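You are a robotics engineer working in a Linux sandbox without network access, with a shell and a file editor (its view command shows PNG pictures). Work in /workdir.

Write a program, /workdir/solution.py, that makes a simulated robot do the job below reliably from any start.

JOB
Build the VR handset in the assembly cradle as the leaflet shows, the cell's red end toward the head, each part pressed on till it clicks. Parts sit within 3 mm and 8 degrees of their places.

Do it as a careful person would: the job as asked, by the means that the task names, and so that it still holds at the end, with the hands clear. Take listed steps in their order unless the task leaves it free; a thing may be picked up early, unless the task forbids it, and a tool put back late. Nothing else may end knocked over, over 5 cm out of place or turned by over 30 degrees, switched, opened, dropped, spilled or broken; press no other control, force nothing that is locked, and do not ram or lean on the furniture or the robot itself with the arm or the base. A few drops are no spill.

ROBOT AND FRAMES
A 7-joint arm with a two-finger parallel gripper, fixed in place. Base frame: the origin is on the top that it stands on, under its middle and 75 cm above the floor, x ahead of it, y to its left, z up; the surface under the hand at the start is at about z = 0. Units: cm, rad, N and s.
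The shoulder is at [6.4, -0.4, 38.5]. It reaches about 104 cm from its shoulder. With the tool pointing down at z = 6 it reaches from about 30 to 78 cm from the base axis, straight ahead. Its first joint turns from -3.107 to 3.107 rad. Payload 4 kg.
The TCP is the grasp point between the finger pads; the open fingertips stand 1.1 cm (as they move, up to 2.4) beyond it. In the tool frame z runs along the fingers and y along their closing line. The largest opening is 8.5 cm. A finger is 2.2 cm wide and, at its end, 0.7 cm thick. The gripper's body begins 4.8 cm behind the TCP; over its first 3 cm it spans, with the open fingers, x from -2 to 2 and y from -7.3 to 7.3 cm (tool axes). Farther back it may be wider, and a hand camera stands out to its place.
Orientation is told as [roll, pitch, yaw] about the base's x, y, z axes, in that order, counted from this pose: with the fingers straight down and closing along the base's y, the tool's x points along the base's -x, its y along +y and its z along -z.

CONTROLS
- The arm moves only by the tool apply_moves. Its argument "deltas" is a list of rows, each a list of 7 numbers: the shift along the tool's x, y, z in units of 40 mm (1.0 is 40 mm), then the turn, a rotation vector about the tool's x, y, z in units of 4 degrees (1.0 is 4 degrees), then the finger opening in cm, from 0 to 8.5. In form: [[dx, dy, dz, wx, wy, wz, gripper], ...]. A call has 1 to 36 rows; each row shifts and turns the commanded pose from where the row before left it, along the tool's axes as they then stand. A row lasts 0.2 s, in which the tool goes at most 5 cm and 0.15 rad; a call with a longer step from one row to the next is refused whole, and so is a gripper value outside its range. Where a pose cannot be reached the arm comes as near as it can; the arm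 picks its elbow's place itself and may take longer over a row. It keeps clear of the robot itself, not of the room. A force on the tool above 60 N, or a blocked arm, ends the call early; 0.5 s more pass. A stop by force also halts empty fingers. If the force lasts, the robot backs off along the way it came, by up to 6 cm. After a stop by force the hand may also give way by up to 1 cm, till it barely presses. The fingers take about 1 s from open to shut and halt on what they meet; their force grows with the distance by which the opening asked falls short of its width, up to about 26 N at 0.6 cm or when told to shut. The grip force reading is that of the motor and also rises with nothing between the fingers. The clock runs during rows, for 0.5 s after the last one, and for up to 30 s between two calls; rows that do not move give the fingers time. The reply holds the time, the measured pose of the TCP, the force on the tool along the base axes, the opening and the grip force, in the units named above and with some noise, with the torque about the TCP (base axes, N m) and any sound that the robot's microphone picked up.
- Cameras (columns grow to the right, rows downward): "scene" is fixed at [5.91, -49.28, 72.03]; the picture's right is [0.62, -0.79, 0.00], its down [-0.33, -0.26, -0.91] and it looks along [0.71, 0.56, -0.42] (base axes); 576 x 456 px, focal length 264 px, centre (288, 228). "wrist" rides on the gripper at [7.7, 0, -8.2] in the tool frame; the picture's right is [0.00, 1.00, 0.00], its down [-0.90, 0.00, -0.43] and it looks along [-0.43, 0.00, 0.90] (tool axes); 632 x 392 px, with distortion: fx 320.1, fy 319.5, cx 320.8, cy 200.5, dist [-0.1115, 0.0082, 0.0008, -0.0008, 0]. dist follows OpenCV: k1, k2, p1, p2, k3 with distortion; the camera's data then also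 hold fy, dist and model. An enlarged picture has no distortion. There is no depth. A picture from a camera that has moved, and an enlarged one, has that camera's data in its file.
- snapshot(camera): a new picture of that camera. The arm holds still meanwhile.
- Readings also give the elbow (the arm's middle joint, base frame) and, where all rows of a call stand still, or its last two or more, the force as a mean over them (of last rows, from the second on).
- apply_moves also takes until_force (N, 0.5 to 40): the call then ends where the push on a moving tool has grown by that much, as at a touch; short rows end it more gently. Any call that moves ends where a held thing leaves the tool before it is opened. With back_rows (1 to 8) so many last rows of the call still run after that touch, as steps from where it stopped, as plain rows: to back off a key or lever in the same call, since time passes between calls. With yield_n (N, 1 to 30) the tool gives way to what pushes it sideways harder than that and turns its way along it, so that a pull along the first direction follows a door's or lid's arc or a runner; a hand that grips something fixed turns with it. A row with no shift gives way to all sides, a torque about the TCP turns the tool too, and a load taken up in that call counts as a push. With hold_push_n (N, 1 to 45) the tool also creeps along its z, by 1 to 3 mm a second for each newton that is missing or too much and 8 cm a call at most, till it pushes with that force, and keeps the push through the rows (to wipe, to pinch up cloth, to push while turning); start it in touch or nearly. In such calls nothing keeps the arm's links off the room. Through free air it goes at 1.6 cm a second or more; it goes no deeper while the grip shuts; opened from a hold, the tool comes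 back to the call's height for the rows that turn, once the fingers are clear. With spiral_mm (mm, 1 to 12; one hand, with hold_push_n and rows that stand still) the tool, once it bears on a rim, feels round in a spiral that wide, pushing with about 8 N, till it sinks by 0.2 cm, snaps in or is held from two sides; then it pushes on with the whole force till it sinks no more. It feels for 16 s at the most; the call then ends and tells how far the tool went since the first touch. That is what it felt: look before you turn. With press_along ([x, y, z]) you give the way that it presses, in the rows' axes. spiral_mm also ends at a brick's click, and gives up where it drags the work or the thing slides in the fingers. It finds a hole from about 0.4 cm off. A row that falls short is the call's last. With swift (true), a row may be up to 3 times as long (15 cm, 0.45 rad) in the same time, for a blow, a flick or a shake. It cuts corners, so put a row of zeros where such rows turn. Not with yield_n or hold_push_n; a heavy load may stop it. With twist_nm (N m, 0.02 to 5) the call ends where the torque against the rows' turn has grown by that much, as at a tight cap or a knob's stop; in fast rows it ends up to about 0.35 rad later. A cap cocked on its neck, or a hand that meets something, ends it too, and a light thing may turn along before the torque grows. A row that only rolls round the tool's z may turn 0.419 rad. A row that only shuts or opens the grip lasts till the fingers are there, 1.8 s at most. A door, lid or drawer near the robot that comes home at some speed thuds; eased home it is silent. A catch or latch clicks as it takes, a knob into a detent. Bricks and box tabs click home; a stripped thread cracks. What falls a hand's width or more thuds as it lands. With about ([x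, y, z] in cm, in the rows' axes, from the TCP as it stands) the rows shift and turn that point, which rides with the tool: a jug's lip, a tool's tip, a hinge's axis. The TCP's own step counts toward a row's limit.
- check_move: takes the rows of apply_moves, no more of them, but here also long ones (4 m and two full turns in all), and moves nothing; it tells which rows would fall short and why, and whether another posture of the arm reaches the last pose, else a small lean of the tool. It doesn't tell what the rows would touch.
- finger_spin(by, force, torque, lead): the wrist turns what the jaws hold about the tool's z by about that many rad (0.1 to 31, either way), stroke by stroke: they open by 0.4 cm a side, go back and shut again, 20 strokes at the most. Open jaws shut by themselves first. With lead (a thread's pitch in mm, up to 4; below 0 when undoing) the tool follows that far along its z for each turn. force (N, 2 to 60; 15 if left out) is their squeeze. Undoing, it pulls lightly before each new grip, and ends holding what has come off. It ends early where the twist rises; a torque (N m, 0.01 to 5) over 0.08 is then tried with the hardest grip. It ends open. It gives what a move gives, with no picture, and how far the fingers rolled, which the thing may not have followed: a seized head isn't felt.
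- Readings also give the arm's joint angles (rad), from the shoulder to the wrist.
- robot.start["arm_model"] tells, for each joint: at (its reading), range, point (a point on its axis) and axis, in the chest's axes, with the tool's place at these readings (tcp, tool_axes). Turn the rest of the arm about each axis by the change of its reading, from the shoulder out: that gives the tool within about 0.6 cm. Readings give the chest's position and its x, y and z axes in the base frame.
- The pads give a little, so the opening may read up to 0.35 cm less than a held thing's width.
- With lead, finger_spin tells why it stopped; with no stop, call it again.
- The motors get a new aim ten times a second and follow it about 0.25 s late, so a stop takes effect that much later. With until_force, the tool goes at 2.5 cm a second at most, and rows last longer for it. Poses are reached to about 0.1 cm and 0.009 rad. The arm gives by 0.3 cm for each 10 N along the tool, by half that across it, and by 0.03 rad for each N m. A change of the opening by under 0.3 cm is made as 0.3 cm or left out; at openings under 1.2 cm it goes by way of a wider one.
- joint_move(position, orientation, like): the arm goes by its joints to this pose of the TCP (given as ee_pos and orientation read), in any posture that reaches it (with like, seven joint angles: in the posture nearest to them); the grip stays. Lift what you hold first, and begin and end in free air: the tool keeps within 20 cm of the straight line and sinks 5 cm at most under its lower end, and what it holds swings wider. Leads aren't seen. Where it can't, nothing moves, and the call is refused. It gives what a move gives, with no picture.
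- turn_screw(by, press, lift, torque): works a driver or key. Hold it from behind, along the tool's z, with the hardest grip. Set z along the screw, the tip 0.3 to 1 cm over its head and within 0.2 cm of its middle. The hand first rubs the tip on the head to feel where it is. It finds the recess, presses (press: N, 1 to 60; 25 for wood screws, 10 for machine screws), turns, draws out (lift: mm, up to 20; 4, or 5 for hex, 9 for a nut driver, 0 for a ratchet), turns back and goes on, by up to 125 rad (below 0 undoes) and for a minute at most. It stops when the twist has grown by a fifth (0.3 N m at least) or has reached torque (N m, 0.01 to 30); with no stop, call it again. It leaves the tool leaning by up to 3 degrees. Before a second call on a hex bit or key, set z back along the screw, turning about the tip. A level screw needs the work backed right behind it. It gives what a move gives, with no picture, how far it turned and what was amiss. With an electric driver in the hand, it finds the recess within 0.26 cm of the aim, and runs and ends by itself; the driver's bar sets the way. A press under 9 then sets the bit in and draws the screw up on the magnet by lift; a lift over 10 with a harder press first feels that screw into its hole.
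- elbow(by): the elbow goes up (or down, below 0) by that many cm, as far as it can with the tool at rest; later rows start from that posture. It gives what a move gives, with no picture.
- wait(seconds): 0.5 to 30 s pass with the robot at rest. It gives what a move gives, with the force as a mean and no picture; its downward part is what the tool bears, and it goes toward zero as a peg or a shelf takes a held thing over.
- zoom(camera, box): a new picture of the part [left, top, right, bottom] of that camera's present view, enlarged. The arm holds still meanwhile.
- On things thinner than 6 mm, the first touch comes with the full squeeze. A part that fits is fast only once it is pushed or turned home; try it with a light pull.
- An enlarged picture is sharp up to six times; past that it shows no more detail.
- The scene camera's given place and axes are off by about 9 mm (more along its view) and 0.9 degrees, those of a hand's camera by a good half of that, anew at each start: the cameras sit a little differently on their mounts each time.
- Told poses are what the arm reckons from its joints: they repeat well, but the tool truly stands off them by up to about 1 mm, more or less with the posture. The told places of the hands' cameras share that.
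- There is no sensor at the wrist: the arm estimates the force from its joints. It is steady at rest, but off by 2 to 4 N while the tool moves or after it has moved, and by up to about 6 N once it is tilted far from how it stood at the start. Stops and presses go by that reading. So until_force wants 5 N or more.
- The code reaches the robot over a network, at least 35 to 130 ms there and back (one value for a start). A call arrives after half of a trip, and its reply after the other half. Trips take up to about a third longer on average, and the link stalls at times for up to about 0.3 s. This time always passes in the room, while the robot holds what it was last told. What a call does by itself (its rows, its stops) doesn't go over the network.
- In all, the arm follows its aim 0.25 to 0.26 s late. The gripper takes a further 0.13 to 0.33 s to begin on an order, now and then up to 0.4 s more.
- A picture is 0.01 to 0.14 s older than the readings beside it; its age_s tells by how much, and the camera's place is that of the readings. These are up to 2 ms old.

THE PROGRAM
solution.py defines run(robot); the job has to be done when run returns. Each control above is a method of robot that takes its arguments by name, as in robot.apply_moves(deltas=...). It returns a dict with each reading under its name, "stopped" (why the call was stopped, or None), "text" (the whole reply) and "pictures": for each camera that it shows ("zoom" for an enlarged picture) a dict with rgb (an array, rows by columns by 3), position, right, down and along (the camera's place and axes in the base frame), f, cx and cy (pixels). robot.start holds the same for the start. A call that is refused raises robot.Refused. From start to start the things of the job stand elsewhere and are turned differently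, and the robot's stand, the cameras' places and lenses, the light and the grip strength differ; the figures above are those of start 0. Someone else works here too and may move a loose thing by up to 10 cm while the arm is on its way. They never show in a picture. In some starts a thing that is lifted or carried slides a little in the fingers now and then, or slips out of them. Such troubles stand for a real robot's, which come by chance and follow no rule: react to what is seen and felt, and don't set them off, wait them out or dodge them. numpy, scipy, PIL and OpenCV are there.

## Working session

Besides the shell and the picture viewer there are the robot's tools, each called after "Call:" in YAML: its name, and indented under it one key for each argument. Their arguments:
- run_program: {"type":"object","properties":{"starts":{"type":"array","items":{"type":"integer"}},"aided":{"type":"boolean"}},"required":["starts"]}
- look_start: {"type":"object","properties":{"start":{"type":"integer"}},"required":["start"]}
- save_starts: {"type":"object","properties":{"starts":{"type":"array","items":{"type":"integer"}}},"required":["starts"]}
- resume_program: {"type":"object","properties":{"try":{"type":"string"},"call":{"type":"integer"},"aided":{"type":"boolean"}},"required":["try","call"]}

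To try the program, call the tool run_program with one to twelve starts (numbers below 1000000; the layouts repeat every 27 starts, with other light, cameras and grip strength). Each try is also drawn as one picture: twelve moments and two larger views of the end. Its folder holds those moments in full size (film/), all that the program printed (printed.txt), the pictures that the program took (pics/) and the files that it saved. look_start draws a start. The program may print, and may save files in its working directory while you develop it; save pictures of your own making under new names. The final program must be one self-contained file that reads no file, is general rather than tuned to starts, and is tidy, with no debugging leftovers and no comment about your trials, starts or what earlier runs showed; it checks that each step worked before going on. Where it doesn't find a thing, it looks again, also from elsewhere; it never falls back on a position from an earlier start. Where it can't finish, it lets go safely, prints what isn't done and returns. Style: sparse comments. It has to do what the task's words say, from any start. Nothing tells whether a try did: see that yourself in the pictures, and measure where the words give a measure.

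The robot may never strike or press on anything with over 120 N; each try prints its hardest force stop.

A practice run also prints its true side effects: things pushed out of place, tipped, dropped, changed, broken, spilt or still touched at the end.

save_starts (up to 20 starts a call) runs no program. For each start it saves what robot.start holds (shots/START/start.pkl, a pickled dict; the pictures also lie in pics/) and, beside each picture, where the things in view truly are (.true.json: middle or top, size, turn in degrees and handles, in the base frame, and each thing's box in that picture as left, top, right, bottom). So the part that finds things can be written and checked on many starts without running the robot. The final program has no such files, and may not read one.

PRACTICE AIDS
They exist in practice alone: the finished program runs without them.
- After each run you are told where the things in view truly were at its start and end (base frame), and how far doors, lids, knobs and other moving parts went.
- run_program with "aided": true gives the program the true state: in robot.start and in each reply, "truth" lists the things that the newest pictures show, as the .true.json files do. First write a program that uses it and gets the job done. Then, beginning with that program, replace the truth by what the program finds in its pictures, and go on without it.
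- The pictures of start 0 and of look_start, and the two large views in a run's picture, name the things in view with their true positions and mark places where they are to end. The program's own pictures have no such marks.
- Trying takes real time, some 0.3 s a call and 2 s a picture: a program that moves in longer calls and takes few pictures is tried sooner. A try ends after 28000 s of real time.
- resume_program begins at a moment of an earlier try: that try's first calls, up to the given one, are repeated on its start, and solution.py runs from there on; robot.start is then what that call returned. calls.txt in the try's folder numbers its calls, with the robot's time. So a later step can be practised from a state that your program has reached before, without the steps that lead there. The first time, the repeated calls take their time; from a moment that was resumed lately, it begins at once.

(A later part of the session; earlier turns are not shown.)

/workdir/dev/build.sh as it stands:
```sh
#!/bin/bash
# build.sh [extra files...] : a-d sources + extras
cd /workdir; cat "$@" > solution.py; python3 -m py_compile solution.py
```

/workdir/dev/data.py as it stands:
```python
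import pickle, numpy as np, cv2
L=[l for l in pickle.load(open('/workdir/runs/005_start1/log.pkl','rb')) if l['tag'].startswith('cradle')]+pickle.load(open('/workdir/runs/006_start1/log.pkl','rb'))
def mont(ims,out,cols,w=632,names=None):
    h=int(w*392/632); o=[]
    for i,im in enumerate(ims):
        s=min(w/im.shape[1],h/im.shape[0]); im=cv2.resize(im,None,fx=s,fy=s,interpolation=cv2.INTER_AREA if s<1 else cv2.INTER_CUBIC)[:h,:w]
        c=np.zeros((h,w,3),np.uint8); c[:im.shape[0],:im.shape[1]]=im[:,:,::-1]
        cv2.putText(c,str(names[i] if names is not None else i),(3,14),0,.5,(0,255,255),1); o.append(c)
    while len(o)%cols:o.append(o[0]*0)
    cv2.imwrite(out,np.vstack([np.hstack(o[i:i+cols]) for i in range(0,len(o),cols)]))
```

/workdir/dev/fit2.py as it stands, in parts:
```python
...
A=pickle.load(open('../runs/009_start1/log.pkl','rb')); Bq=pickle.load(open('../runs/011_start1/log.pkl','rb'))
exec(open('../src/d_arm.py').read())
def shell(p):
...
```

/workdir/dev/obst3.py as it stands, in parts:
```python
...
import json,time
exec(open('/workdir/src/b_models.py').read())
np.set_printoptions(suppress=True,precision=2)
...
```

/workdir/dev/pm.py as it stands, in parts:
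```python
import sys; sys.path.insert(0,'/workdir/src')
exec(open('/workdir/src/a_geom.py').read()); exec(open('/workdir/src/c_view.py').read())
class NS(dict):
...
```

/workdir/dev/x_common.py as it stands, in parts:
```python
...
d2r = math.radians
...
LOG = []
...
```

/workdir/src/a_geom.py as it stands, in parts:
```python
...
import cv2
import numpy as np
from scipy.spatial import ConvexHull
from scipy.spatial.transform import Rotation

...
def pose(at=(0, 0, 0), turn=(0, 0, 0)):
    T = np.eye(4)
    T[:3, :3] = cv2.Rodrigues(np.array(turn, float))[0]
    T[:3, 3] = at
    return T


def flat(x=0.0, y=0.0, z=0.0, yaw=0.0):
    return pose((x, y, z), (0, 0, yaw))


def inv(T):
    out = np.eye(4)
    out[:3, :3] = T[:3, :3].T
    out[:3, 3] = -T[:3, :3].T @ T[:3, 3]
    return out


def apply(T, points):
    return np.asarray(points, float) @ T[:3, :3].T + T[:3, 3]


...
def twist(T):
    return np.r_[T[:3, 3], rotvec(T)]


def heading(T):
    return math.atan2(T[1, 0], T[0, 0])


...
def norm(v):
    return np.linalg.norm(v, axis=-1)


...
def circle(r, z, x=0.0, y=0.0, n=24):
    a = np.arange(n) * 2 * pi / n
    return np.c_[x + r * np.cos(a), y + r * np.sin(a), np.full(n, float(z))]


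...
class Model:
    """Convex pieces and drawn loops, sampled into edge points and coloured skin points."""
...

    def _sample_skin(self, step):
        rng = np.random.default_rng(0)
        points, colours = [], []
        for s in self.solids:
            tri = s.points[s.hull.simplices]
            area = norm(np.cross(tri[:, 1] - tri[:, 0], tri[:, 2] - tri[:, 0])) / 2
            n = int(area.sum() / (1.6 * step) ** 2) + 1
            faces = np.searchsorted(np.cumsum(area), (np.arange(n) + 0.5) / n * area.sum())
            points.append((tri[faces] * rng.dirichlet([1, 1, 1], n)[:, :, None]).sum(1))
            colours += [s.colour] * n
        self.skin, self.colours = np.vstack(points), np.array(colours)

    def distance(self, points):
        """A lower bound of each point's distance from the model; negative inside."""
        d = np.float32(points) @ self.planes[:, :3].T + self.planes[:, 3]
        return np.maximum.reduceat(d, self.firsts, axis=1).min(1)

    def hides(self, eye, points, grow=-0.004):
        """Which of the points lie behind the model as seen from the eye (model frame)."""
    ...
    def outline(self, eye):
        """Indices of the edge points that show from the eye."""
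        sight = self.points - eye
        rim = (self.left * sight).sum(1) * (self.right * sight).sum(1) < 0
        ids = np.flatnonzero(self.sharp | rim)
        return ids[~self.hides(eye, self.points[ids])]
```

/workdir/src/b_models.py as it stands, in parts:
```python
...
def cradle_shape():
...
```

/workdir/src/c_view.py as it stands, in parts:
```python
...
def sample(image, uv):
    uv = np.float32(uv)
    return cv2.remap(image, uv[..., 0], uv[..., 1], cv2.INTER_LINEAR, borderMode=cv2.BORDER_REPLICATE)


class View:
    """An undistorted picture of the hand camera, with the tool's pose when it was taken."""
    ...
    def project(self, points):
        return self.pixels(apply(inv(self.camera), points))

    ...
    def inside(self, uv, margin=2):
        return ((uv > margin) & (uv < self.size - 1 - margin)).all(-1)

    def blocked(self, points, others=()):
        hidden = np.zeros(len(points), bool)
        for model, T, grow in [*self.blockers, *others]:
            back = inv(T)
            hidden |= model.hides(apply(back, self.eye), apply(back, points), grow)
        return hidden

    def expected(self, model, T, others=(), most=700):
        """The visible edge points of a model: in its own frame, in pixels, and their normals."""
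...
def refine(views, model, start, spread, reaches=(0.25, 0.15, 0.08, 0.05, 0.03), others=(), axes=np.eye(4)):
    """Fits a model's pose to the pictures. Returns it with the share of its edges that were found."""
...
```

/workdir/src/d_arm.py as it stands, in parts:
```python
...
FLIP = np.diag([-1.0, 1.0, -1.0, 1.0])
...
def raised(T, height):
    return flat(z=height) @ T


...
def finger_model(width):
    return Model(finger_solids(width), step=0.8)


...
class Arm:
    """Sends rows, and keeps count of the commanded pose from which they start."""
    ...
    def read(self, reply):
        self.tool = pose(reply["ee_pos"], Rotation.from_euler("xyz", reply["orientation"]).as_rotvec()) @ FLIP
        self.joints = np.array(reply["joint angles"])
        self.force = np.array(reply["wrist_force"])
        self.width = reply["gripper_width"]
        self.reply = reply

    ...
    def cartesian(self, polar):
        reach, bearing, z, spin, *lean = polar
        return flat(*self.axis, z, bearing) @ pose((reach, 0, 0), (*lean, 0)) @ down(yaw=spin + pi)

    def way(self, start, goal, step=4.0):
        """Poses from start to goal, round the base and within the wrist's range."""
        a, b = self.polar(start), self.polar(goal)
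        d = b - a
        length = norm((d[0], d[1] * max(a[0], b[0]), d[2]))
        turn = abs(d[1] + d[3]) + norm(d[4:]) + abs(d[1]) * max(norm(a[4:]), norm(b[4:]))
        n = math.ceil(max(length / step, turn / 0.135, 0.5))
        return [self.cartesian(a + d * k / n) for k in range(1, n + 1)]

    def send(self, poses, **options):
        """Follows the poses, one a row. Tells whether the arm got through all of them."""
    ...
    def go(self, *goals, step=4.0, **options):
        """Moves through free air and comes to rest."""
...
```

View /workdir/view/a.png

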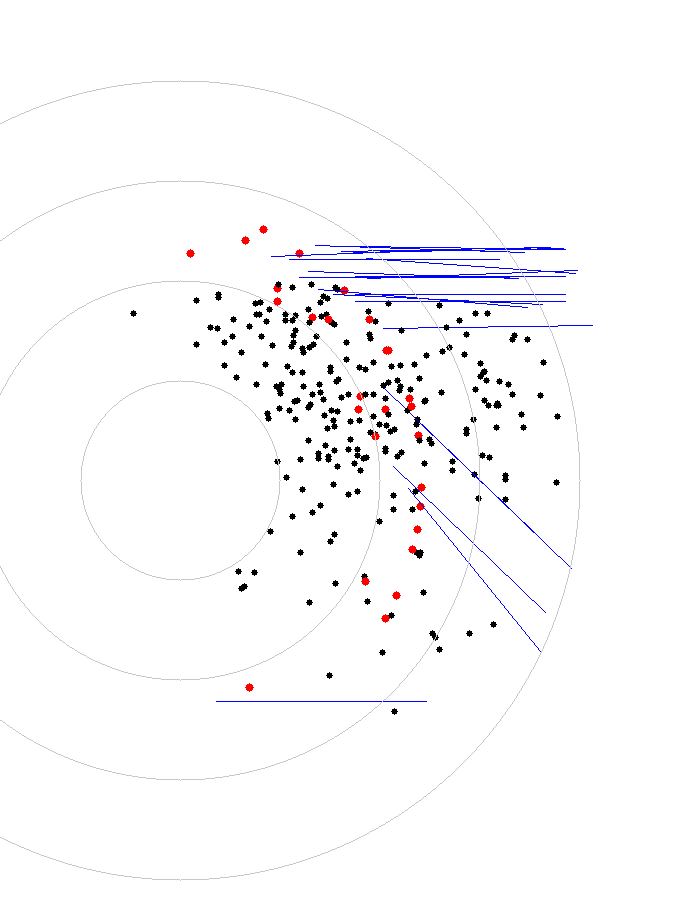

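View /workdir/view/scene1.png

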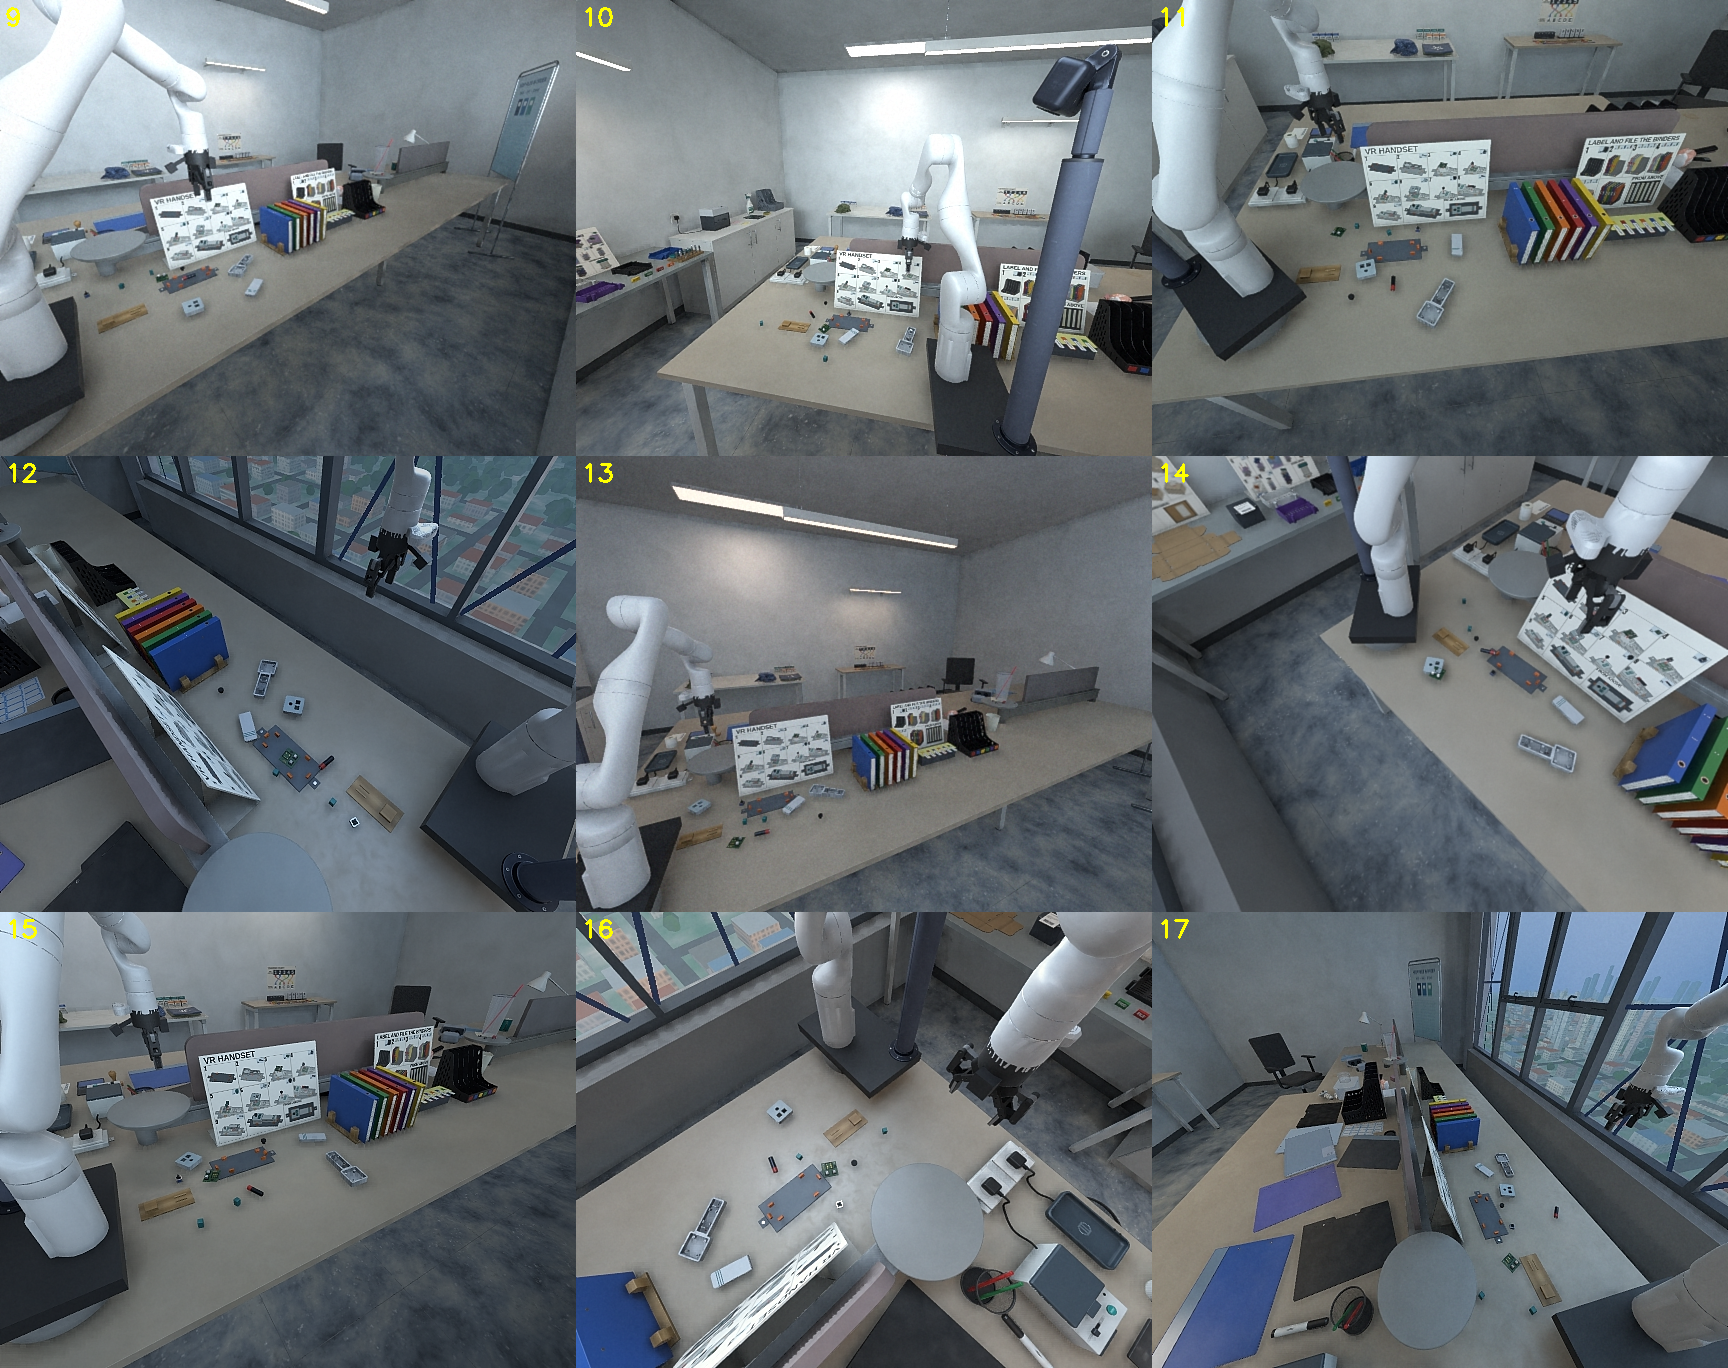

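```bash
cd /workdir && cat > dev/x3.py <<'EOF'

def run(robot):
    arm = Arm(robot)
    n = math.ceil((48 - arm.tool[2, 3]) / 4)
    arm.send([raised(arm.aim, (48 - arm.tool[2, 3]) * k / n) for k in range(1, n + 1)])
    for k, b in enumerate((-45, 0, 45, 90)):
        T = arm.cartesian((40, d2r(b), 46, 0, 0, -0.52))
        if k == 0:
            arm.read(robot.joint_move(position=T[:3, 3].tolist(), orientation=Rotation.from_matrix((T @ FLIP)[:3, :3]).as_euler("xyz").tolist(), like=[d2r(b), -.1, 0, 1.9, 0, .8, 0]))
            arm.aim = T
        arm.go(T)
        print(arm.joints, twist(inv(T) @ arm.tool), arm.reply["time"])
        for box_ in ([0, 0, 632, 392], [50, 10, 366, 206], [276, 10, 592, 206], [163, 160, 479, 356]):
            r = robot.zoom(camera="wrist", box=box_)
            LOG.append(dict(tag=f"{b}", box=box_, pic=r["pictures"]["zoom"], tool=arm.tool, width=arm.width, truth=r.get("truth")))
    pickle.dump(LOG, open("log.pkl", "wb"))
EOF
dev/build.sh src/[a-d]_*.py dev/x_common.py dev/x3.py; df -h /workdir | tail -1; du -sh runs
```

```text
/dev/vda        252G  1.7G   80G   3% /
214M	runs
```

Call:
run_program:
  starts: [27,28,29]
  aided: true

```text
start 27: the program ran to its end; ended at 20 s after 22 calls; force stops 0; side effects: none; picture: runs/013_start27/film.png
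truly, at the start (base frame, cm): lower shell middle [64.8, 1.1, 1.0], turned 111.0 degrees; circuit board middle [31.7, 34.1, 0.7], turned -29.0 degrees; stick module middle [26.1, 17.4, 1.2], turned 17.0 degrees; square key middle [50.0, 22.9, 1.0], turned 96.0 degrees; square key middle [21.3, 19.2, 1.0], turned 159.0 degrees; face plate middle [28.6, 27.5, 0.9], turned 22.0 degrees; thumb cap middle [42.0, 1.9, 0.8], turned 65.0 degrees; battery cell middle [45.0, 9.1, 0.7], turned -131.0 degrees; battery cover middle [74.2, 13.2, 0.8], turned 92.0 degrees
truly, at the end (base frame, cm): lower shell middle [64.8, 1.1, 1.0], turned 111.0 degrees; circuit board middle [31.7, 34.1, 0.7], turned -29.0 degrees; stick module middle [26.1, 17.4, 1.2], turned 17.0 degrees; square key middle [50.0, 22.9, 1.0], turned 96.0 degrees; square key middle [21.3, 19.2, 1.0], turned 159.0 degrees; face plate middle [28.6, 27.5, 0.9], turned 22.0 degrees; battery cell middle [45.0, 9.1, 0.7], turned -131.0 degrees; battery cover middle [74.2, 13.2, 0.8], turned 92.0 degrees; label printer plug middle [-0.5, 51.5, 3.2], turned 180.0 degrees
[-0.742 -0.141  0.044  1.943  0.005  0.824 -0.002] [ 0.006 -0.021 -0.008  0.001 -0.003  0.002] 10.6
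[-0.351 -0.143 -0.288  1.941 -0.098  0.82   0.105] [-0.03  -0.06  -0.029  0.003  0.002 -0.001] 13.4
[-0.021 -0.166 -0.654  1.929 -0.222  0.84   0.239] [ 0.038  0.049  0.022 -0.002 -0.001 -0.003] 16.5
[ 0.353 -0.251 -0.922  1.923 -0.421  0.895  0.449] [-0.004  0.01  -0.014 -0.001 -0.002 -0.003] 19.4

start 28: the program ran to its end; ended at 21 s after 22 calls; force stops 0; side effects: none; picture: runs/013_start28/film.png
truly, at the start (base frame, cm): lower shell middle [78.1, 16.9, 1.0], turned 23.0 degrees; circuit board middle [50.2, 5.6, 0.7], turned 43.0 degrees; stick module middle [18.1, 24.0, 1.2], turned 175.0 degrees; square key middle [41.5, -2.3, 1.0], turned 15.0 degrees; square key middle [34.0, -5.1, 1.0], turned 19.0 degrees; face plate middle [52.4, -5.8, 0.9], turned 24.0 degrees; thumb cap middle [53.8, 20.3, 0.8], turned -36.0 degrees; battery cell middle [41.5, 5.0, 0.7], turned -31.0 degrees; battery cover middle [71.0, -3.8, 0.8], turned 160.0 degrees; leaflet middle [67.6, 30.6, 14.2], turned 1.0 degrees; parts rest middle [26.5, 6.5, 0.8], turned 0.0 degrees; blue binder middle [91.5, 13.5, 9.2], turned 0.0 degrees
truly, at the end (base frame, cm): lower shell middle [78.1, 16.9, 1.0], turned 23.0 degrees; circuit board middle [50.2, 5.6, 0.7], turned 43.0 degrees; stick module middle [18.1, 24.0, 1.2], turned 175.0 degrees; square key middle [41.5, -2.3, 1.0], turned 15.0 degrees; square key middle [34.0, -5.1, 1.0], turned 19.0 degrees; face plate middle [52.4, -5.8, 0.9], turned 24.0 degrees; thumb cap middle [53.8, 20.3, 0.8], turned -36.0 degrees; battery cell middle [41.5, 5.0, 0.7], turned -31.0 degrees; battery cover middle [71.0, -3.8, 0.8], turned 160.0 degrees; label printer plug middle [9.5, 46.5, 3.2], turned 180.0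 degrees; charging tray plug middle [-1.5, 46.5, 3.2], turned 180.0 degrees
[-0.81  -0.14  -0.017  1.943 -0.007  0.822  0.012] [ 0.018 -0.035 -0.001 -0.    -0.004 -0.003] 11.1
[-0.417 -0.143 -0.353  1.936 -0.098  0.822  0.101] [ 0.055 -0.06  -0.015 -0.005 -0.     0.   ] 14.3
[-0.024 -0.166 -0.66   1.923 -0.223  0.843  0.237] [ 0.085 -0.035 -0.032  0.001 -0.004 -0.002] 17.5
[ 0.361 -0.25  -0.918  1.93  -0.421  0.885  0.443] [-0.087 -0.04   0.112 -0.002 -0.     0.   ] 20.8

start 29: the program crashed; ended at 2 s after 2 calls; force stops 0; side effects: none; picture: runs/013_start29/film.png
truly, at the start (base frame, cm): lower shell middle [53.1, -2.3, 1.0], turned -5.0 degrees; circuit board middle [39.6, 17.1, 1.0], turned -56.0 degrees; stick module middle [24.5, 27.0, 1.2], turned 8.0 degrees; square key middle [23.0, 23.2, 1.0], turned -101.0 degrees; square key middle [27.0, 33.1, 1.0], turned -150.0 degrees; face plate middle [25.5, 3.7, 0.9], turned -41.0 degrees; thumb cap middle [36.7, -0.9, 0.8], turned 49.0 degrees; battery cell middle [12.0, 30.6, 0.7], turned 5.0 degrees; battery cover middle [66.1, 20.8, 0.8], turned -93.0 degrees
truly, at the end (base frame, cm): lower shell middle [53.1, -2.3, 1.0], turned -5.0 degrees; circuit board middle [39.6, 17.1, 1.0], turned -56.0 degrees; stick module middle [24.5, 27.0, 1.2], turned 8.0 degrees; square key middle [23.0, 23.2, 1.0], turned -101.0 degrees; square key middle [27.0, 33.1, 1.0], turned -150.0 degrees; face plate middle [25.5, 3.7, 0.9], turned -41.0 degrees; thumb cap middle [36.7, -0.9, 0.8], turned 49.0 degrees; battery cell middle [12.0, 30.6, 0.7], turned 5.0 degrees; battery cover middle [66.1, 20.8, 0.8], turned -93.0 degrees
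Traceback (most recent call last):
  File "solution.py", line 559, in run
    arm.read(robot.joint_move(position=T[:3, 3].tolist(), orientation=Rotation.from_matrix((T @ FLIP)[:3, :3]).as_euler("xyz").tolist(), like=[d2r(b), -.1, 0, 1.9, 0, .8, 0]))
             ~~~~~~~~~~~~~~~~^^^^^^^^^^^^^^^^^^^^^^^^^^^^^^^^^^^^^^^^^^^^^^^^^^^^^^^^^^^^^^^^^^^^^^^^^^^^^^^^^^^^^^^^^^^^^^^^^^^^^^^^^^^^^^^^^^^^^^^^^^^^^^^^^^^^^^^^^^^^^^^^^
Refused: it found no way there; nothing moved
```

```bash
cd /workdir && rm -rf runs/013_* && python3 - <<'EOF'
s=open('src/d_arm.py').read()
s=s.replace('''        d = b - a
''','''        if start is self.aim and a[3] * self.joints[6] < -4:
            a[3] += math.copysign(2 * pi, self.joints[6])
        d = b - a
''')
open('src/d_arm.py','w').write(s)
EOF
cat > dev/x3.py <<'EOF'

def run(robot):
    arm = Arm(robot)
    arm.send([raised(arm.aim, h) for h in np.linspace(0, 49 - arm.tool[2, 3], 9)[1:]])
    for k, b in enumerate((-45, 0, 45, 90)):
        T = arm.cartesian((53, d2r(b), 47, 0, 0, -0.35))
        arm.go(T)
        print(arm.joints, arm.reply["time"], end=" ")
        if k in (0, 3):
            arm.read(robot.elbow(by=25)); arm.go(T)
            print(arm.joints, arm.reply["time"], end=" ")
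        print()
        for box_ in ([0, 0, 632, 392], [50, 20, 366, 216], [276, 20, 592, 216], [163, 170, 479, 366]):
            r = robot.zoom(camera="wrist", box=box_)
            LOG.append(dict(tag=f"{b}", box=box_, pic=r["pictures"]["zoom"], tool=arm.tool, width=arm.width, truth=r.get("truth")))
    pickle.dump(LOG, open("log.pkl", "wb"))
EOF
dev/build.sh src/[a-d]_*.py dev/x_common.py dev/x3.py
```

```text
(no output)
```

Call:
run_program:
  starts: [48,29]
  aided: true

```text
start 48: the program ran to its end; ended at 26 s after 25 calls; force stops 0; side effects: none; picture: runs/014_start48/film.png
truly, at the start (base frame, cm): lower shell middle [69.6, 14.9, 1.0], turned 6.0 degrees; circuit board middle [53.8, 8.0, 0.7], turned 152.0 degrees; stick module middle [17.3, 20.5, 1.2], turned 2.0 degrees; square key middle [23.2, 31.8, 1.0], turned -150.0 degrees; square key middle [42.7, 4.4, 1.0], turned -29.0 degrees; face plate middle [45.8, 11.1, 0.9], turned 10.0 degrees; thumb cap middle [43.8, 29.1, 0.8], turned -20.0 degrees; battery cell middle [35.6, 4.1, 0.7], turned -37.0 degrees; battery cover middle [72.5, 28.2, 0.8], turned -72.0 degrees; leaflet middle [67.0, 40.8, 14.2], turned 0.0 degrees; parts rest middle [26.5, 16.5, 0.8], turned 0.0 degrees; blue binder middle [91.5, 23.5, 9.2], turned 0.0 degrees
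truly, at the end (base frame, cm): lower shell middle [69.6, 14.9, 1.0], turned 6.0 degrees; circuit board middle [53.8, 8.0, 0.7], turned 152.0 degrees; stick module middle [17.3, 20.5, 1.2], turned 2.0 degrees; square key middle [23.2, 31.8, 1.0], turned -150.0 degrees; face plate middle [45.8, 11.1, 0.9], turned 10.0 degrees; thumb cap middle [43.8, 29.1, 0.8], turned -20.0 degrees; battery cell middle [35.6, 4.1, 0.7], turned -37.0 degrees; battery cover middle [72.5, 28.2, 0.8], turned -72.0 degrees; label printer plug middle [9.5, 56.5, 3.2], turned 180.0 degrees; charging tray plug middle [-1.5, 56.5, 3.2], turned 180.0 degrees
[-0.862  0.267 -0.096  1.403  0.028  1.119 -0.023] 10.0 [-0.86   0.267 -0.096  1.403  0.03   1.119 -0.023] 11.9 
[-0.295  0.3   -0.414  1.382  0.164  1.141 -0.126] 15.6 
[ 0.284  0.347 -0.733  1.382  0.312  1.159 -0.236] 19.0 
[ 0.962  0.405 -0.935  1.372  0.433  1.192 -0.325] 22.5 [ 1.29   0.298 -0.391  1.381  0.152  1.14  -0.115] 25.5

start 29: the program ran to its end; ended at 23 s after 25 calls; force stops 0; side effects: none; picture: runs/014_start29/film.png
truly, at the start (base frame, cm): lower shell middle [53.1, -2.3, 1.0], turned -5.0 degrees; circuit board middle [39.6, 17.1, 1.0], turned -56.0 degrees; stick module middle [24.5, 27.0, 1.2], turned 8.0 degrees; square key middle [23.0, 23.2, 1.0], turned -101.0 degrees; square key middle [27.0, 33.1, 1.0], turned -150.0 degrees; face plate middle [25.5, 3.7, 0.9], turned -41.0 degrees; thumb cap middle [36.7, -0.9, 0.8], turned 49.0 degrees; battery cell middle [12.0, 30.6, 0.7], turned 5.0 degrees; battery cover middle [66.1, 20.8, 0.8], turned -93.0 degrees
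truly, at the end (base frame, cm): lower shell middle [53.1, -2.3, 1.0], turned -5.0 degrees; circuit board middle [39.6, 17.1, 1.0], turned -56.0 degrees; stick module middle [24.5, 27.0, 1.2], turned 8.0 degrees; square key middle [23.0, 23.2, 1.0], turned -101.0 degrees; square key middle [27.0, 33.1, 1.0], turned -150.0 degrees; face plate middle [25.5, 3.7, 0.9], turned -41.0 degrees; thumb cap middle [36.7, -0.9, 0.8], turned 49.0 degrees; battery cell middle [12.0, 30.6, 0.7], turned 5.0 degrees; battery cover middle [66.1, 20.8, 0.8], turned -93.0 degrees; label printer plug middle [-0.5, 56.5, 3.2], turned 180.0 degrees
[-0.545  0.265  0.337  1.414 -0.129  1.127  0.105] 7.4 [-0.545  0.267  0.339  1.412 -0.127  1.129  0.103] 9.4 
[ 0.01   0.267  0.01   1.4    0.003  1.124 -0.003] 12.9 
[ 0.555  0.283 -0.314  1.396  0.117  1.124 -0.089] 16.4 
[ 1.14   0.321 -0.611  1.384  0.243  1.148 -0.185] 20.1 [ 1.138  0.323 -0.611  1.386  0.243  1.145 -0.187] 22.0
```

```bash
cd /workdir; rm -f view/a.png; python3 -c "
import sys,glob; sys.path.insert(0,'dev')
from data import *
F=pickle.load(open(glob.glob('runs/*_start29/log.pkl')[0],'rb'))
mont([l['pic']['rgb'] for l in F],'view/a.png',4,480,[l['tag'] for l in F])"
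```

```text
(no output)
```

View /workdir/view/a.png

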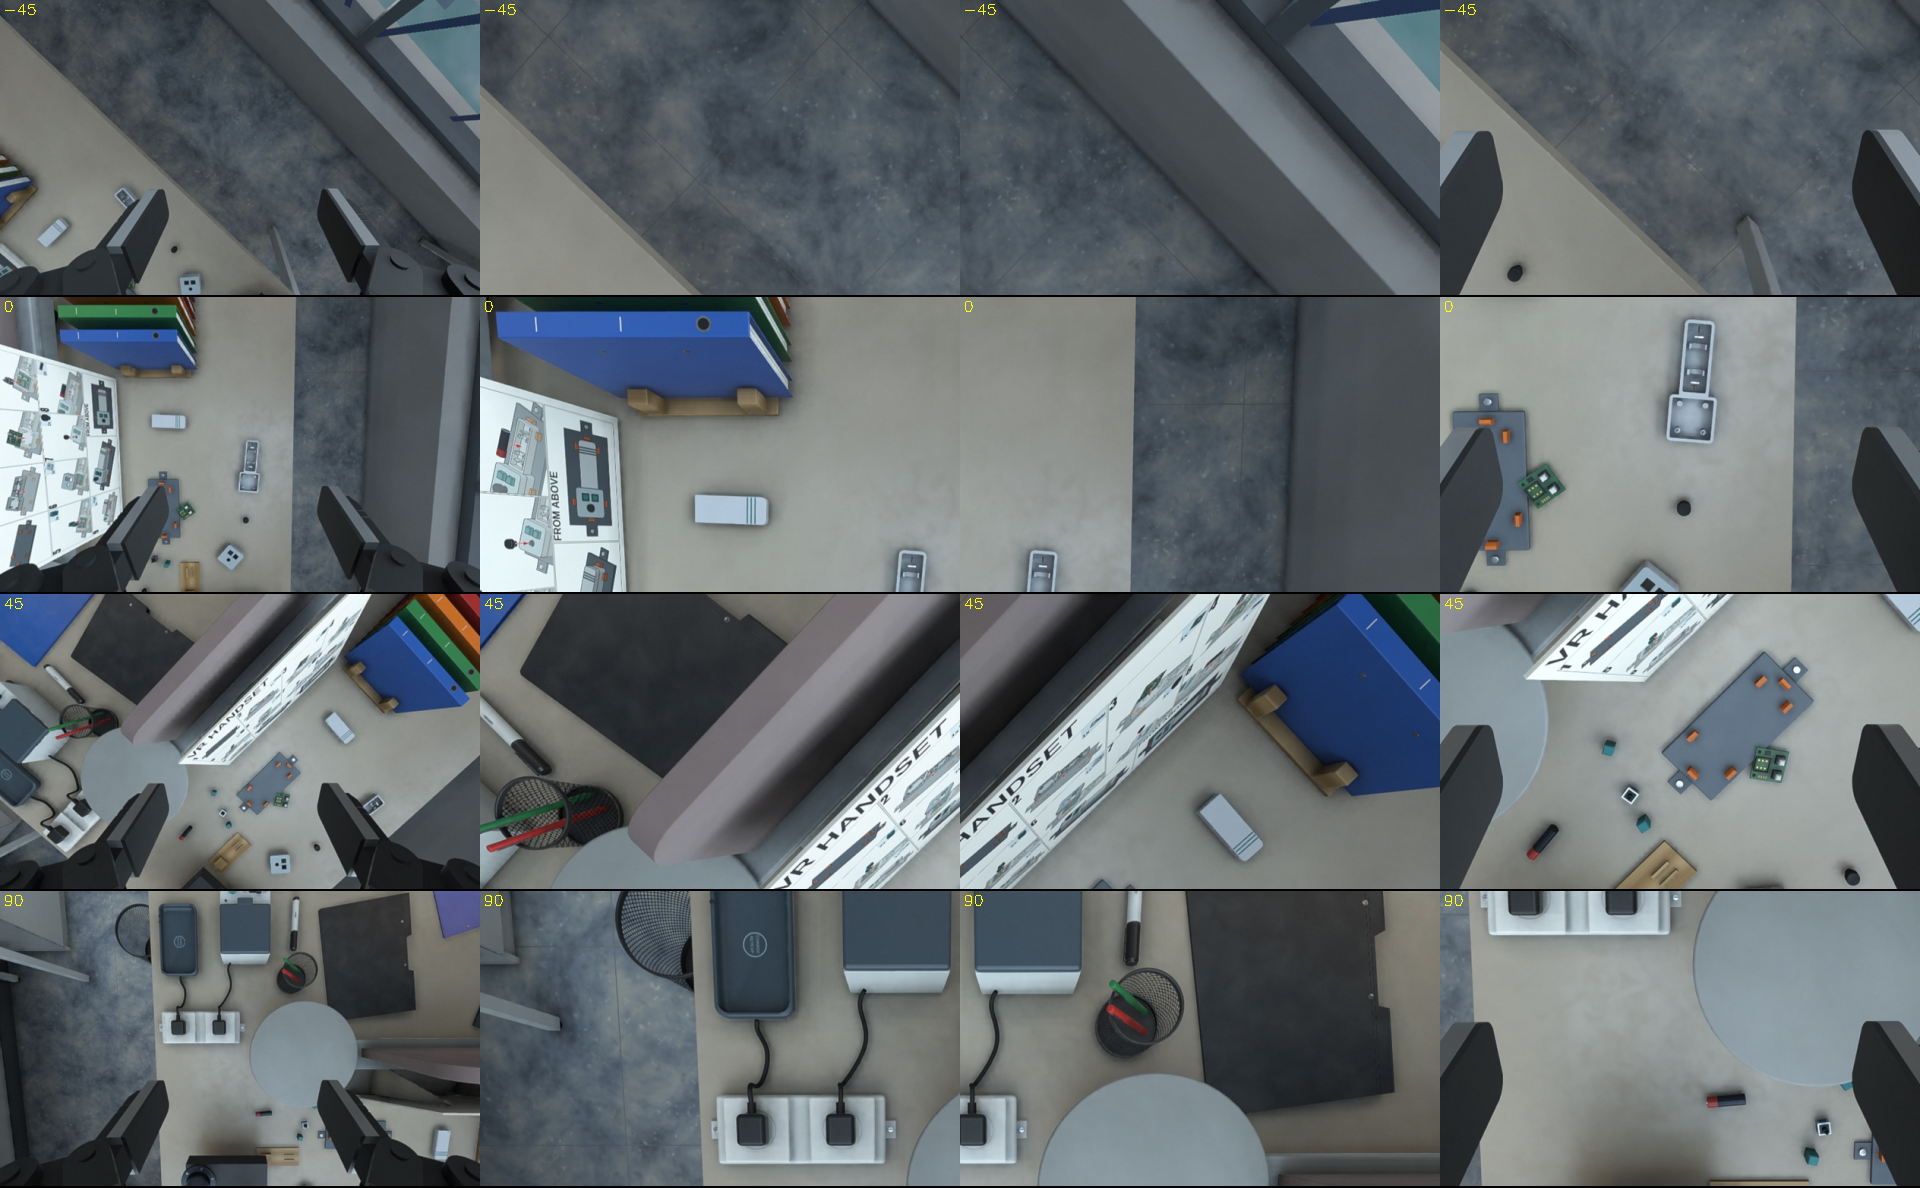

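```bash
cd /workdir && python3 - <<'EOF'
s=open('src/a_geom.py').read()
a=s.index('    def _sample_skin'); b=s.index('    def distance')
s=s[:a]+'''    def _sample_skin(self, step):
        rng = np.random.default_rng(0)
        by_colour = {}
        for s in self.solids:
            tri = s.points[s.hull.simplices]
            area = norm(np.cross(tri[:, 1] - tri[:, 0], tri[:, 2] - tri[:, 0])) / 2
            n = min(int(area.sum() / (1.6 * step) ** 2) + 1, 1500)
            faces = np.searchsorted(np.cumsum(area), (np.arange(n) + 0.5) / n * area.sum())
            points = (tri[faces] * rng.dirichlet([1, 1, 1], n)[:, :, None]).sum(1)
            by_colour.setdefault(s.colour, []).append(points[self.distance(points) > -0.003])
        self.skin = {colour: rng.permutation(np.vstack(points))[:150] for colour, points in by_colour.items() if colour}

'''+s[b:]
s=s.replace('import numpy as np\n','import numpy as np\nfrom scipy import fft\n')
open('src/a_geom.py','w').write(s)
for f in('b_models','d_arm'):
    s=open(f'src/{f}.py').read().replace('"any"','None'); open(f'src/{f}.py','w').write(s)
EOF
cat > src/e_search.py <<'EOF'


# ---------------------------------------------------------------- finding things

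def ramp(x, zero, one):
    return np.clip((x - zero) / (one - zero), 0, 1)


def likeness(colour, rgb, desk):
    """How well these pixels pass for the named colour, judged against the desk's."""
    r, g, b = np.moveaxis(np.log((rgb + 6) / (desk + 6)), -1, 0)
    if colour == "orange":
        return ramp(r - b, 0.2, 0.6) * ramp(r - g, 0.12, 0.3)
    return np.ones_like(r)


class Ground:
    """A patch of the desk redrawn from above, over which outlines are slid."""

    def __init__(self, view, frame, half, others=()):
        self.view = view
        native = view.f / norm(frame[:3, 3] - view.eye)
        self.scale = min(native, 14)
        self.extent = 2 * np.array(half, float)
        self.frame = frame @ flat(-half[0], -half[1], 1.2 - frame[2, 3])
        source = cv2.GaussianBlur(view.rgb, (0, 0), 0.6 * native / self.scale)
        self.rgb = sample(source, view.project(self.grid(self.scale)))
        coarse = self.grid(2)
        seen = view.inside(view.project(coarse)) & ~view.blocked(coarse.reshape(-1, 3), others).reshape(coarse.shape[:2])
        self.seen = cv2.resize(np.float32(seen), self.rgb.shape[1::-1]) > 0.8
        shades = np.log(self.rgb + 25)
        slope = (cv2.Sobel(shades, -1, 1, 0) + 1j * cv2.Sobel(shades, -1, 0, 1)) / 8
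        power = (abs(slope) ** 2).mean(2)
        edges = (slope ** 2).mean(2) / (power + 0.014 ** 2) * (0.4 + 0.6 * power / (power + 0.05 ** 2)) * self.seen
        self.edges = np.float32(np.dstack([edges.real, edges.imag, abs(edges)]))

    def cells(self, scale):
        return np.ceil(self.extent * scale).astype(int)

    def grid(self, scale):
        x, y = np.meshgrid(*[(np.arange(n) + 0.5) / n * e for n, e in zip(self.cells(scale), self.extent)])
        return apply(self.frame, np.dstack([x, y, 0 * x]))

    def search(self, model, stances, turns, desk, most=4):
        """The likeliest poses of the model, among these stances turned about the vertical."""
        cells = self.cells(min(np.clip(15 / model.radius, 2.5, 9), self.scale))
        scale = cells / self.extent
        field = cv2.GaussianBlur(cv2.resize(self.edges, cells, interpolation=cv2.INTER_AREA), (0, 0), 0.8)
        field = (field[..., 0] + 1j * field[..., 1]) / (field[..., 2] + 0.35 * scale[0] / self.scale)
        shape = [fft.next_fast_len(int(n + model.radius * scale[0])) for n in field.shape]
        spectrum = fft.fft2(np.complex64(field), shape)
        eye = apply(inv(self.frame), self.view.eye)
        fine = np.array(self.rgb.shape[1::-1]) / self.extent

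        def cast(points):
            return eye[:2] + (points - eye)[:, :2] * eye[2] / (eye[2] - points[:, 2:]) - self.extent / 2

        found = []
        for stance, turn in zip(stances, turns):
            for yaw in np.linspace(0, turn, int(turn * model.radius * scale[0] / 1.9) + 1, endpoint=False):
                T = flat(*self.extent / 2, -1.2, yaw) @ stance
                own_eye = apply(inv(T), eye)
                ids = model.outline(own_eye)
                at = cast(apply(T, model.points[ids]))
                along = (cast(apply(T, model.points[ids] + 0.01 * model.tangents[ids])) - at) @ (100, 100j)
                stamp = np.zeros(shape, np.complex64)
                np.add.at(stamp, tuple((np.rint(at * scale).astype(int)[:, ::-1] % shape).T), along ** 2)
                fit = fft.ifft2(spectrum * fft.fft2(stamp).conj()).real[:cells[1], :cells[0]] / (abs(along) ** 2).sum()
                rows, columns = np.nonzero((fit > 0.1) & (fit == cv2.dilate(fit, np.ones((5, 5)))))
                if not len(rows):
                    continue
                best = np.argsort(-fit[rows, columns])[:150]
                places, score = (np.c_[columns, rows][best] + 0.5) / scale, fit[rows, columns][best]
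                for colour, skin in model.skin.items():
                    skin = skin[~model.hides(own_eye, skin)]
                    if len(skin) > 3:
                        rgb = sample(self.rgb, (places[:, None] + cast(apply(T, skin))) * fine - 0.5)
                        score = score * (0.15 + 0.85 * ramp(likeness(colour, rgb, desk).mean(1), 0, 0.6))
                found += [(score[k], flat(*places[k], -1.2, yaw) @ stance) for k in np.argsort(-score)[:most]]
        kept = []
        for score, T in sorted(found, key=lambda item: -item[0]):
            if len(kept) < most and all(norm(apply(T, model.corners) - apply(K, model.corners)).max() > 1.5 for _, K in kept):
                kept.append((score, T))
        return [(score, self.frame @ T) for score, T in kept]
EOF
cat > dev/lib.py <<'EOF'
import glob, pickle, time, sys, json
for f in sorted(glob.glob('/workdir/src/[a-z]_*.py')): exec(compile(open(f).read(), f, 'exec'))
np.set_printoptions(suppress=True, precision=2, linewidth=170)
NOM = pose((7.66, 0, -8.18), (0, -math.asin(0.4295), 0)) @ flat(yaw=pi / 2)
def mont(ims,out,cols,w=632,names=None,h=None):
    h=h or int(w*392/632); o=[]
    for i,im in enumerate(ims):
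        im=np.uint8(np.clip(im,0,255)); s=min(w/im.shape[1],h/im.shape[0]); im=cv2.resize(im,None,fx=s,fy=s,interpolation=cv2.INTER_AREA if s<1 else cv2.INTER_CUBIC)[:h,:w]
        c=np.zeros((h,w,3),np.uint8); c[:im.shape[0],:im.shape[1]]=im[:,:,::-1]
        cv2.putText(c,str(names[i] if names is not None else i),(3,14),0,.5,(0,255,255),1); o.append(c)
    while len(o)%cols:o.append(o[0]*0)
    cv2.imwrite(out,np.vstack([np.hstack(o[i:i+cols]) for i in range(0,len(o),cols)]))
def overlay(v,items,im=None,col=(255,0,255)):
    im=v.rgb.astype(np.uint8).copy() if im is None else im
    for m,T in items:
        for u in v.expected(m,T)[1]: cv2.circle(im,tuple((u*16).astype(int)),10,col,-1,cv2.LINE_AA,4)
    return im
EOF
cat > dev/t1.py <<'EOF'
from lib import *
m=Model(*cradle_shape(),.3)
for f in sorted(glob.glob('/workdir/runs/014*/log.pkl')):
    for l in pickle.load(open(f,'rb'))[::4]:
        v=View(l['pic'],l['tool'],NOM); v.blockers=[(finger_model(8.5),l['tool'],.1)]
        t=time.time(); b=math.radians(int(l['tag']))
        g=Ground(v,flat(6,0,0,b)@flat(45),(28,40)); t1=time.time()
        c=g.search(m,[np.eye(4)],[2*pi],np.full(3,150.),3); t2=time.time()
        o=[]
        for s,T in c:
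            T2,sup=refine([v],m,T,[1,1,.3,.01,.01,.1],(.6,.4,.3,.2)); o.append('%.2f %s %.0f sup %.2f'%(s,T2[:2,3],math.degrees(heading(T2)),sup))
        print(l['tag'],'%.2f %.2f'%(t1-t,t2-t1),o)
EOF
cd dev; python3 t1.py
```

```text
-45 0.06 0.21 ['0.02 [ 61.59 -10.79] 86 sup 0.12', '0.02 [ 61.04 -10.62] -93 sup 0.10', '0.02 [ 59.99 -10.89] 80 sup 0.10']
0 0.03 0.22 ['0.03 [62.06 30.66] 91 sup 0.18', '0.03 [46.37 30.71] -90 sup 0.19', '0.03 [62.03 30.64] -89 sup 0.18']
45 0.02 0.23 ['0.04 [48.24 40.86] 85 sup 0.15', '0.04 [42.5  32.11] -79 sup 0.19', '0.04 [48.34 40.33] 95 sup 0.14']
90 0.03 0.24 ['0.03 [-13.9   61.43] -174 sup 0.11', '0.03 [-3.76 61.63] -177 sup 0.16', '0.03 [-14.08  61.23] -168 sup 0.11']
-45 0.03 0.22 ['0.02 [ 26.72 -63.9 ] -84 sup 0.10', '0.02 [ 26.33 -64.25] 93 sup 0.08', '0.02 [ 25.39 -64.2 ] -91 sup 0.09']
0 0.02 0.23 ['0.06 [55.99 29.58] -91 sup 0.17', '0.06 [57.62 30.85] -84 sup 0.20', '0.04 [62.62 18.52] -179 sup 0.16']
45 0.03 0.23 ['0.05 [62.08 19.44] -179 sup 0.15', '0.05 [29.9  75.08] 65 sup 0.16', '0.04 [30.35 74.83] 57 sup 0.17']
90 0.03 0.24 ['0.03 [ 5.45 62.99] 176 sup 0.15', '0.03 [ 4.79 61.03] -2 sup 0.18', '0.03 [ 5.19 61.9 ] 171 sup 0.19']
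```

```bash
cd /workdir && sed -i 's/% shape).T), along \*\* 2)/% shape).T), -along ** 2)/' src/e_search.py && cd dev && python3 t1.py; cat > t2.py <<'EOF'
from lib import *
m=Model(*cradle_shape(),.3)
for n in range(27):
    s=pickle.load(open(f'../shots/{n}/start.pkl','rb')); p=s['pictures']['wrist']
    K=np.array([[p['f'],0,p['cx']-.5],[0,p['fy'],p['cy']-.5],[0,0,1]]); K2=K.copy(); K2[1,1]=p['f']
    p['rgb']=cv2.undistort(p['rgb'],K,p['dist'],None,K2)
    class R: start=s
    a=Arm(R); v=View(p,a.tool,NOM); v.blockers=[(finger_model(8.5),a.tool,.1)]
    g=Ground(v,flat(a.tool[0,3]+15,a.tool[1,3]),(28,40))
    c=g.search(m,[np.eye(4)],[2*pi],np.full(3,150.),2); o=[]
    for sc,T in c:
        T2,sup=refine([v],m,T,[1,1,.3,.01,.01,.1],(.6,.4,.3,.2)); o.append('%.2f %s %.0f sup %.2f'%(sc,T2[:2,3],math.degrees(heading(T2)),sup))
    print(n,o)
EOF
python3 t2.py
```

```text
-45 0.03 0.23 ['0.03 [ 20.56 -19.92] -5 sup 0.20', '0.03 [ 14.64 -18.88] -27 sup 0.28', '0.03 [ 20.71 -19.78] 175 sup 0.18']
0 0.03 0.26 ['0.13 [40.38 23.74] 0 sup 0.62', '0.06 [40.34 23.83] 180 sup 0.45', '0.04 [40.34 22.72] 7 sup 0.28']
45 0.03 0.26 ['0.22 [40.36 23.95] 0 sup 0.68', '0.10 [40.39 23.97] -180 sup 0.61', '0.08 [39.86 24.56] -8 sup 0.28']
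90 0.03 0.28 ['0.06 [18.74 72.49] 98 sup 0.19', '0.05 [12.99 66.07] 43 sup 0.19', '0.05 [16.46 63.83] -111 sup 0.15']
-45 0.03 0.25 ['0.03 [34.41 -1.25] -68 sup 0.17', '0.03 [ 19.27 -19.7 ] 150 sup 0.26', '0.03 [35.31 -3.37] 112 sup 0.21']
0 0.03 0.27 ['0.26 [50.11 23.21] -0 sup 0.67', '0.17 [50.11 22.65] 4 sup 0.46', '0.09 [50.45 23.26] -6 sup 0.29']
45 0.03 0.27 ['0.30 [49.85 23.54] -0 sup 0.72', '0.12 [49.84 23.58] 180 sup 0.61', '0.09 [49.71 22.97] 6 sup 0.36']
90 0.03 0.27 ['0.07 [24.53 64.36] -137 sup 0.24', '0.06 [24.64 64.29] 43 sup 0.22', '0.05 [ 2.38 56.21] -0 sup 0.55']
0 ['0.46 [40.44 18.35] -0 sup 0.73', '0.15 [40.54 18.96] -7 sup 0.25']
1 ['0.49 [49.58 13.05] -0 sup 0.64', '0.15 [49.57 13.06] 180 sup 0.53']
2 ['0.04 [52.33 -2.05] -0 sup 0.13', '0.04 [53.6  -2.86] 170 sup 0.11']
3 ['0.52 [43.87 28.27] -0 sup 0.68', '0.18 [43.92 29.12] -8 sup 0.25']
4 ['0.36 [35.37 22.89] -0 sup 0.60', '0.16 [35.36 23.26] 178 sup 0.28']
5 ['0.20 [50.59 17.2 ] 0 sup 0.46', '0.09 [51.14 17.02] 180 sup 0.40']
6 ['0.39 [38.7  2.3] -47 sup 0.41', '0.15 [38.81  2.35] 137 sup 0.31']
7 ['0.12 [45.38 28.01] 2 sup 0.37', '0.11 [45.45 28.51] -3 sup 0.31']
8 ['0.12 [40.77 28.5 ] 0 sup 0.76', '0.08 [40.7  29.38] 7 sup 0.34']
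9 ['0.31 [45.2  23.35] 0 sup 0.61', '0.15 [45.28 22.57] 7 sup 0.24']
10 ['0.22 [ 44.88 -29.14] -179 sup 0.50', '0.12 [ 44.96 -29.2 ] -2 sup 0.39']
11 ['0.21 [ 42.47 -14.81] -46 sup 0.32', '0.13 [ 42.65 -14.06] -53 sup 0.19']
12 ['0.03 [ 86.88 -15.19] -1 sup 0.26', '0.03 [85.68 -1.61] 11 sup 0.04']
13 ['0.23 [39.47 28.22] -0 sup 0.34', '0.11 [39.82 28.34] 179 sup 0.36']
14 ['0.42 [ 44.99 -19.02] -45 sup 0.50', '0.12 [ 45.39 -19.58] 135 sup 0.35']
15 ['0.30 [44.66 19.04] -1 sup 0.43', '0.13 [44.6  19.68] 6 sup 0.33']
16 ['0.11 [44.73 28.51] -1 sup 0.53', '0.08 [45.41 28.87] 6 sup 0.32']
17 ['0.03 [ 75.01 -11.81] -2 sup 0.12', '0.03 [ 77.27 -11.87] -2 sup 0.13']
18 ['0.39 [45.04 -4.59] -45 sup 0.68', '0.17 [44.67 -4.96] -40 sup 0.27']
19 ['0.20 [35.61 23.13] 0 sup 0.45', '0.10 [35.41 23.99] -7 sup 0.19']
20 ['0.41 [45.66 28.48] 0 sup 0.61', '0.14 [45.65 28.79] -178 sup 0.33']
21 ['0.29 [50.14 22.94] 3 sup 0.40', '0.26 [50.28 23.33] 0 sup 0.72']
22 ['0.39 [44.44 18.04] -0 sup 0.67', '0.13 [44.7  18.16] 180 sup 0.39']
23 ['0.37 [49.5  23.58] -0 sup 0.69', '0.12 [49.99 23.6 ] 180 sup 0.48']
24 ['0.31 [50.34 28.41] 0 sup 0.63', '0.12 [50.41 28.16] -180 sup 0.44']
25 ['0.32 [39.95 27.97] -0 sup 0.60', '0.10 [40.25 28.61] -6 sup 0.28']
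26 ['0.24 [50.1  18.81] -2 sup 0.35', '0.12 [50.13 18.8 ] -178 sup 0.33']
```

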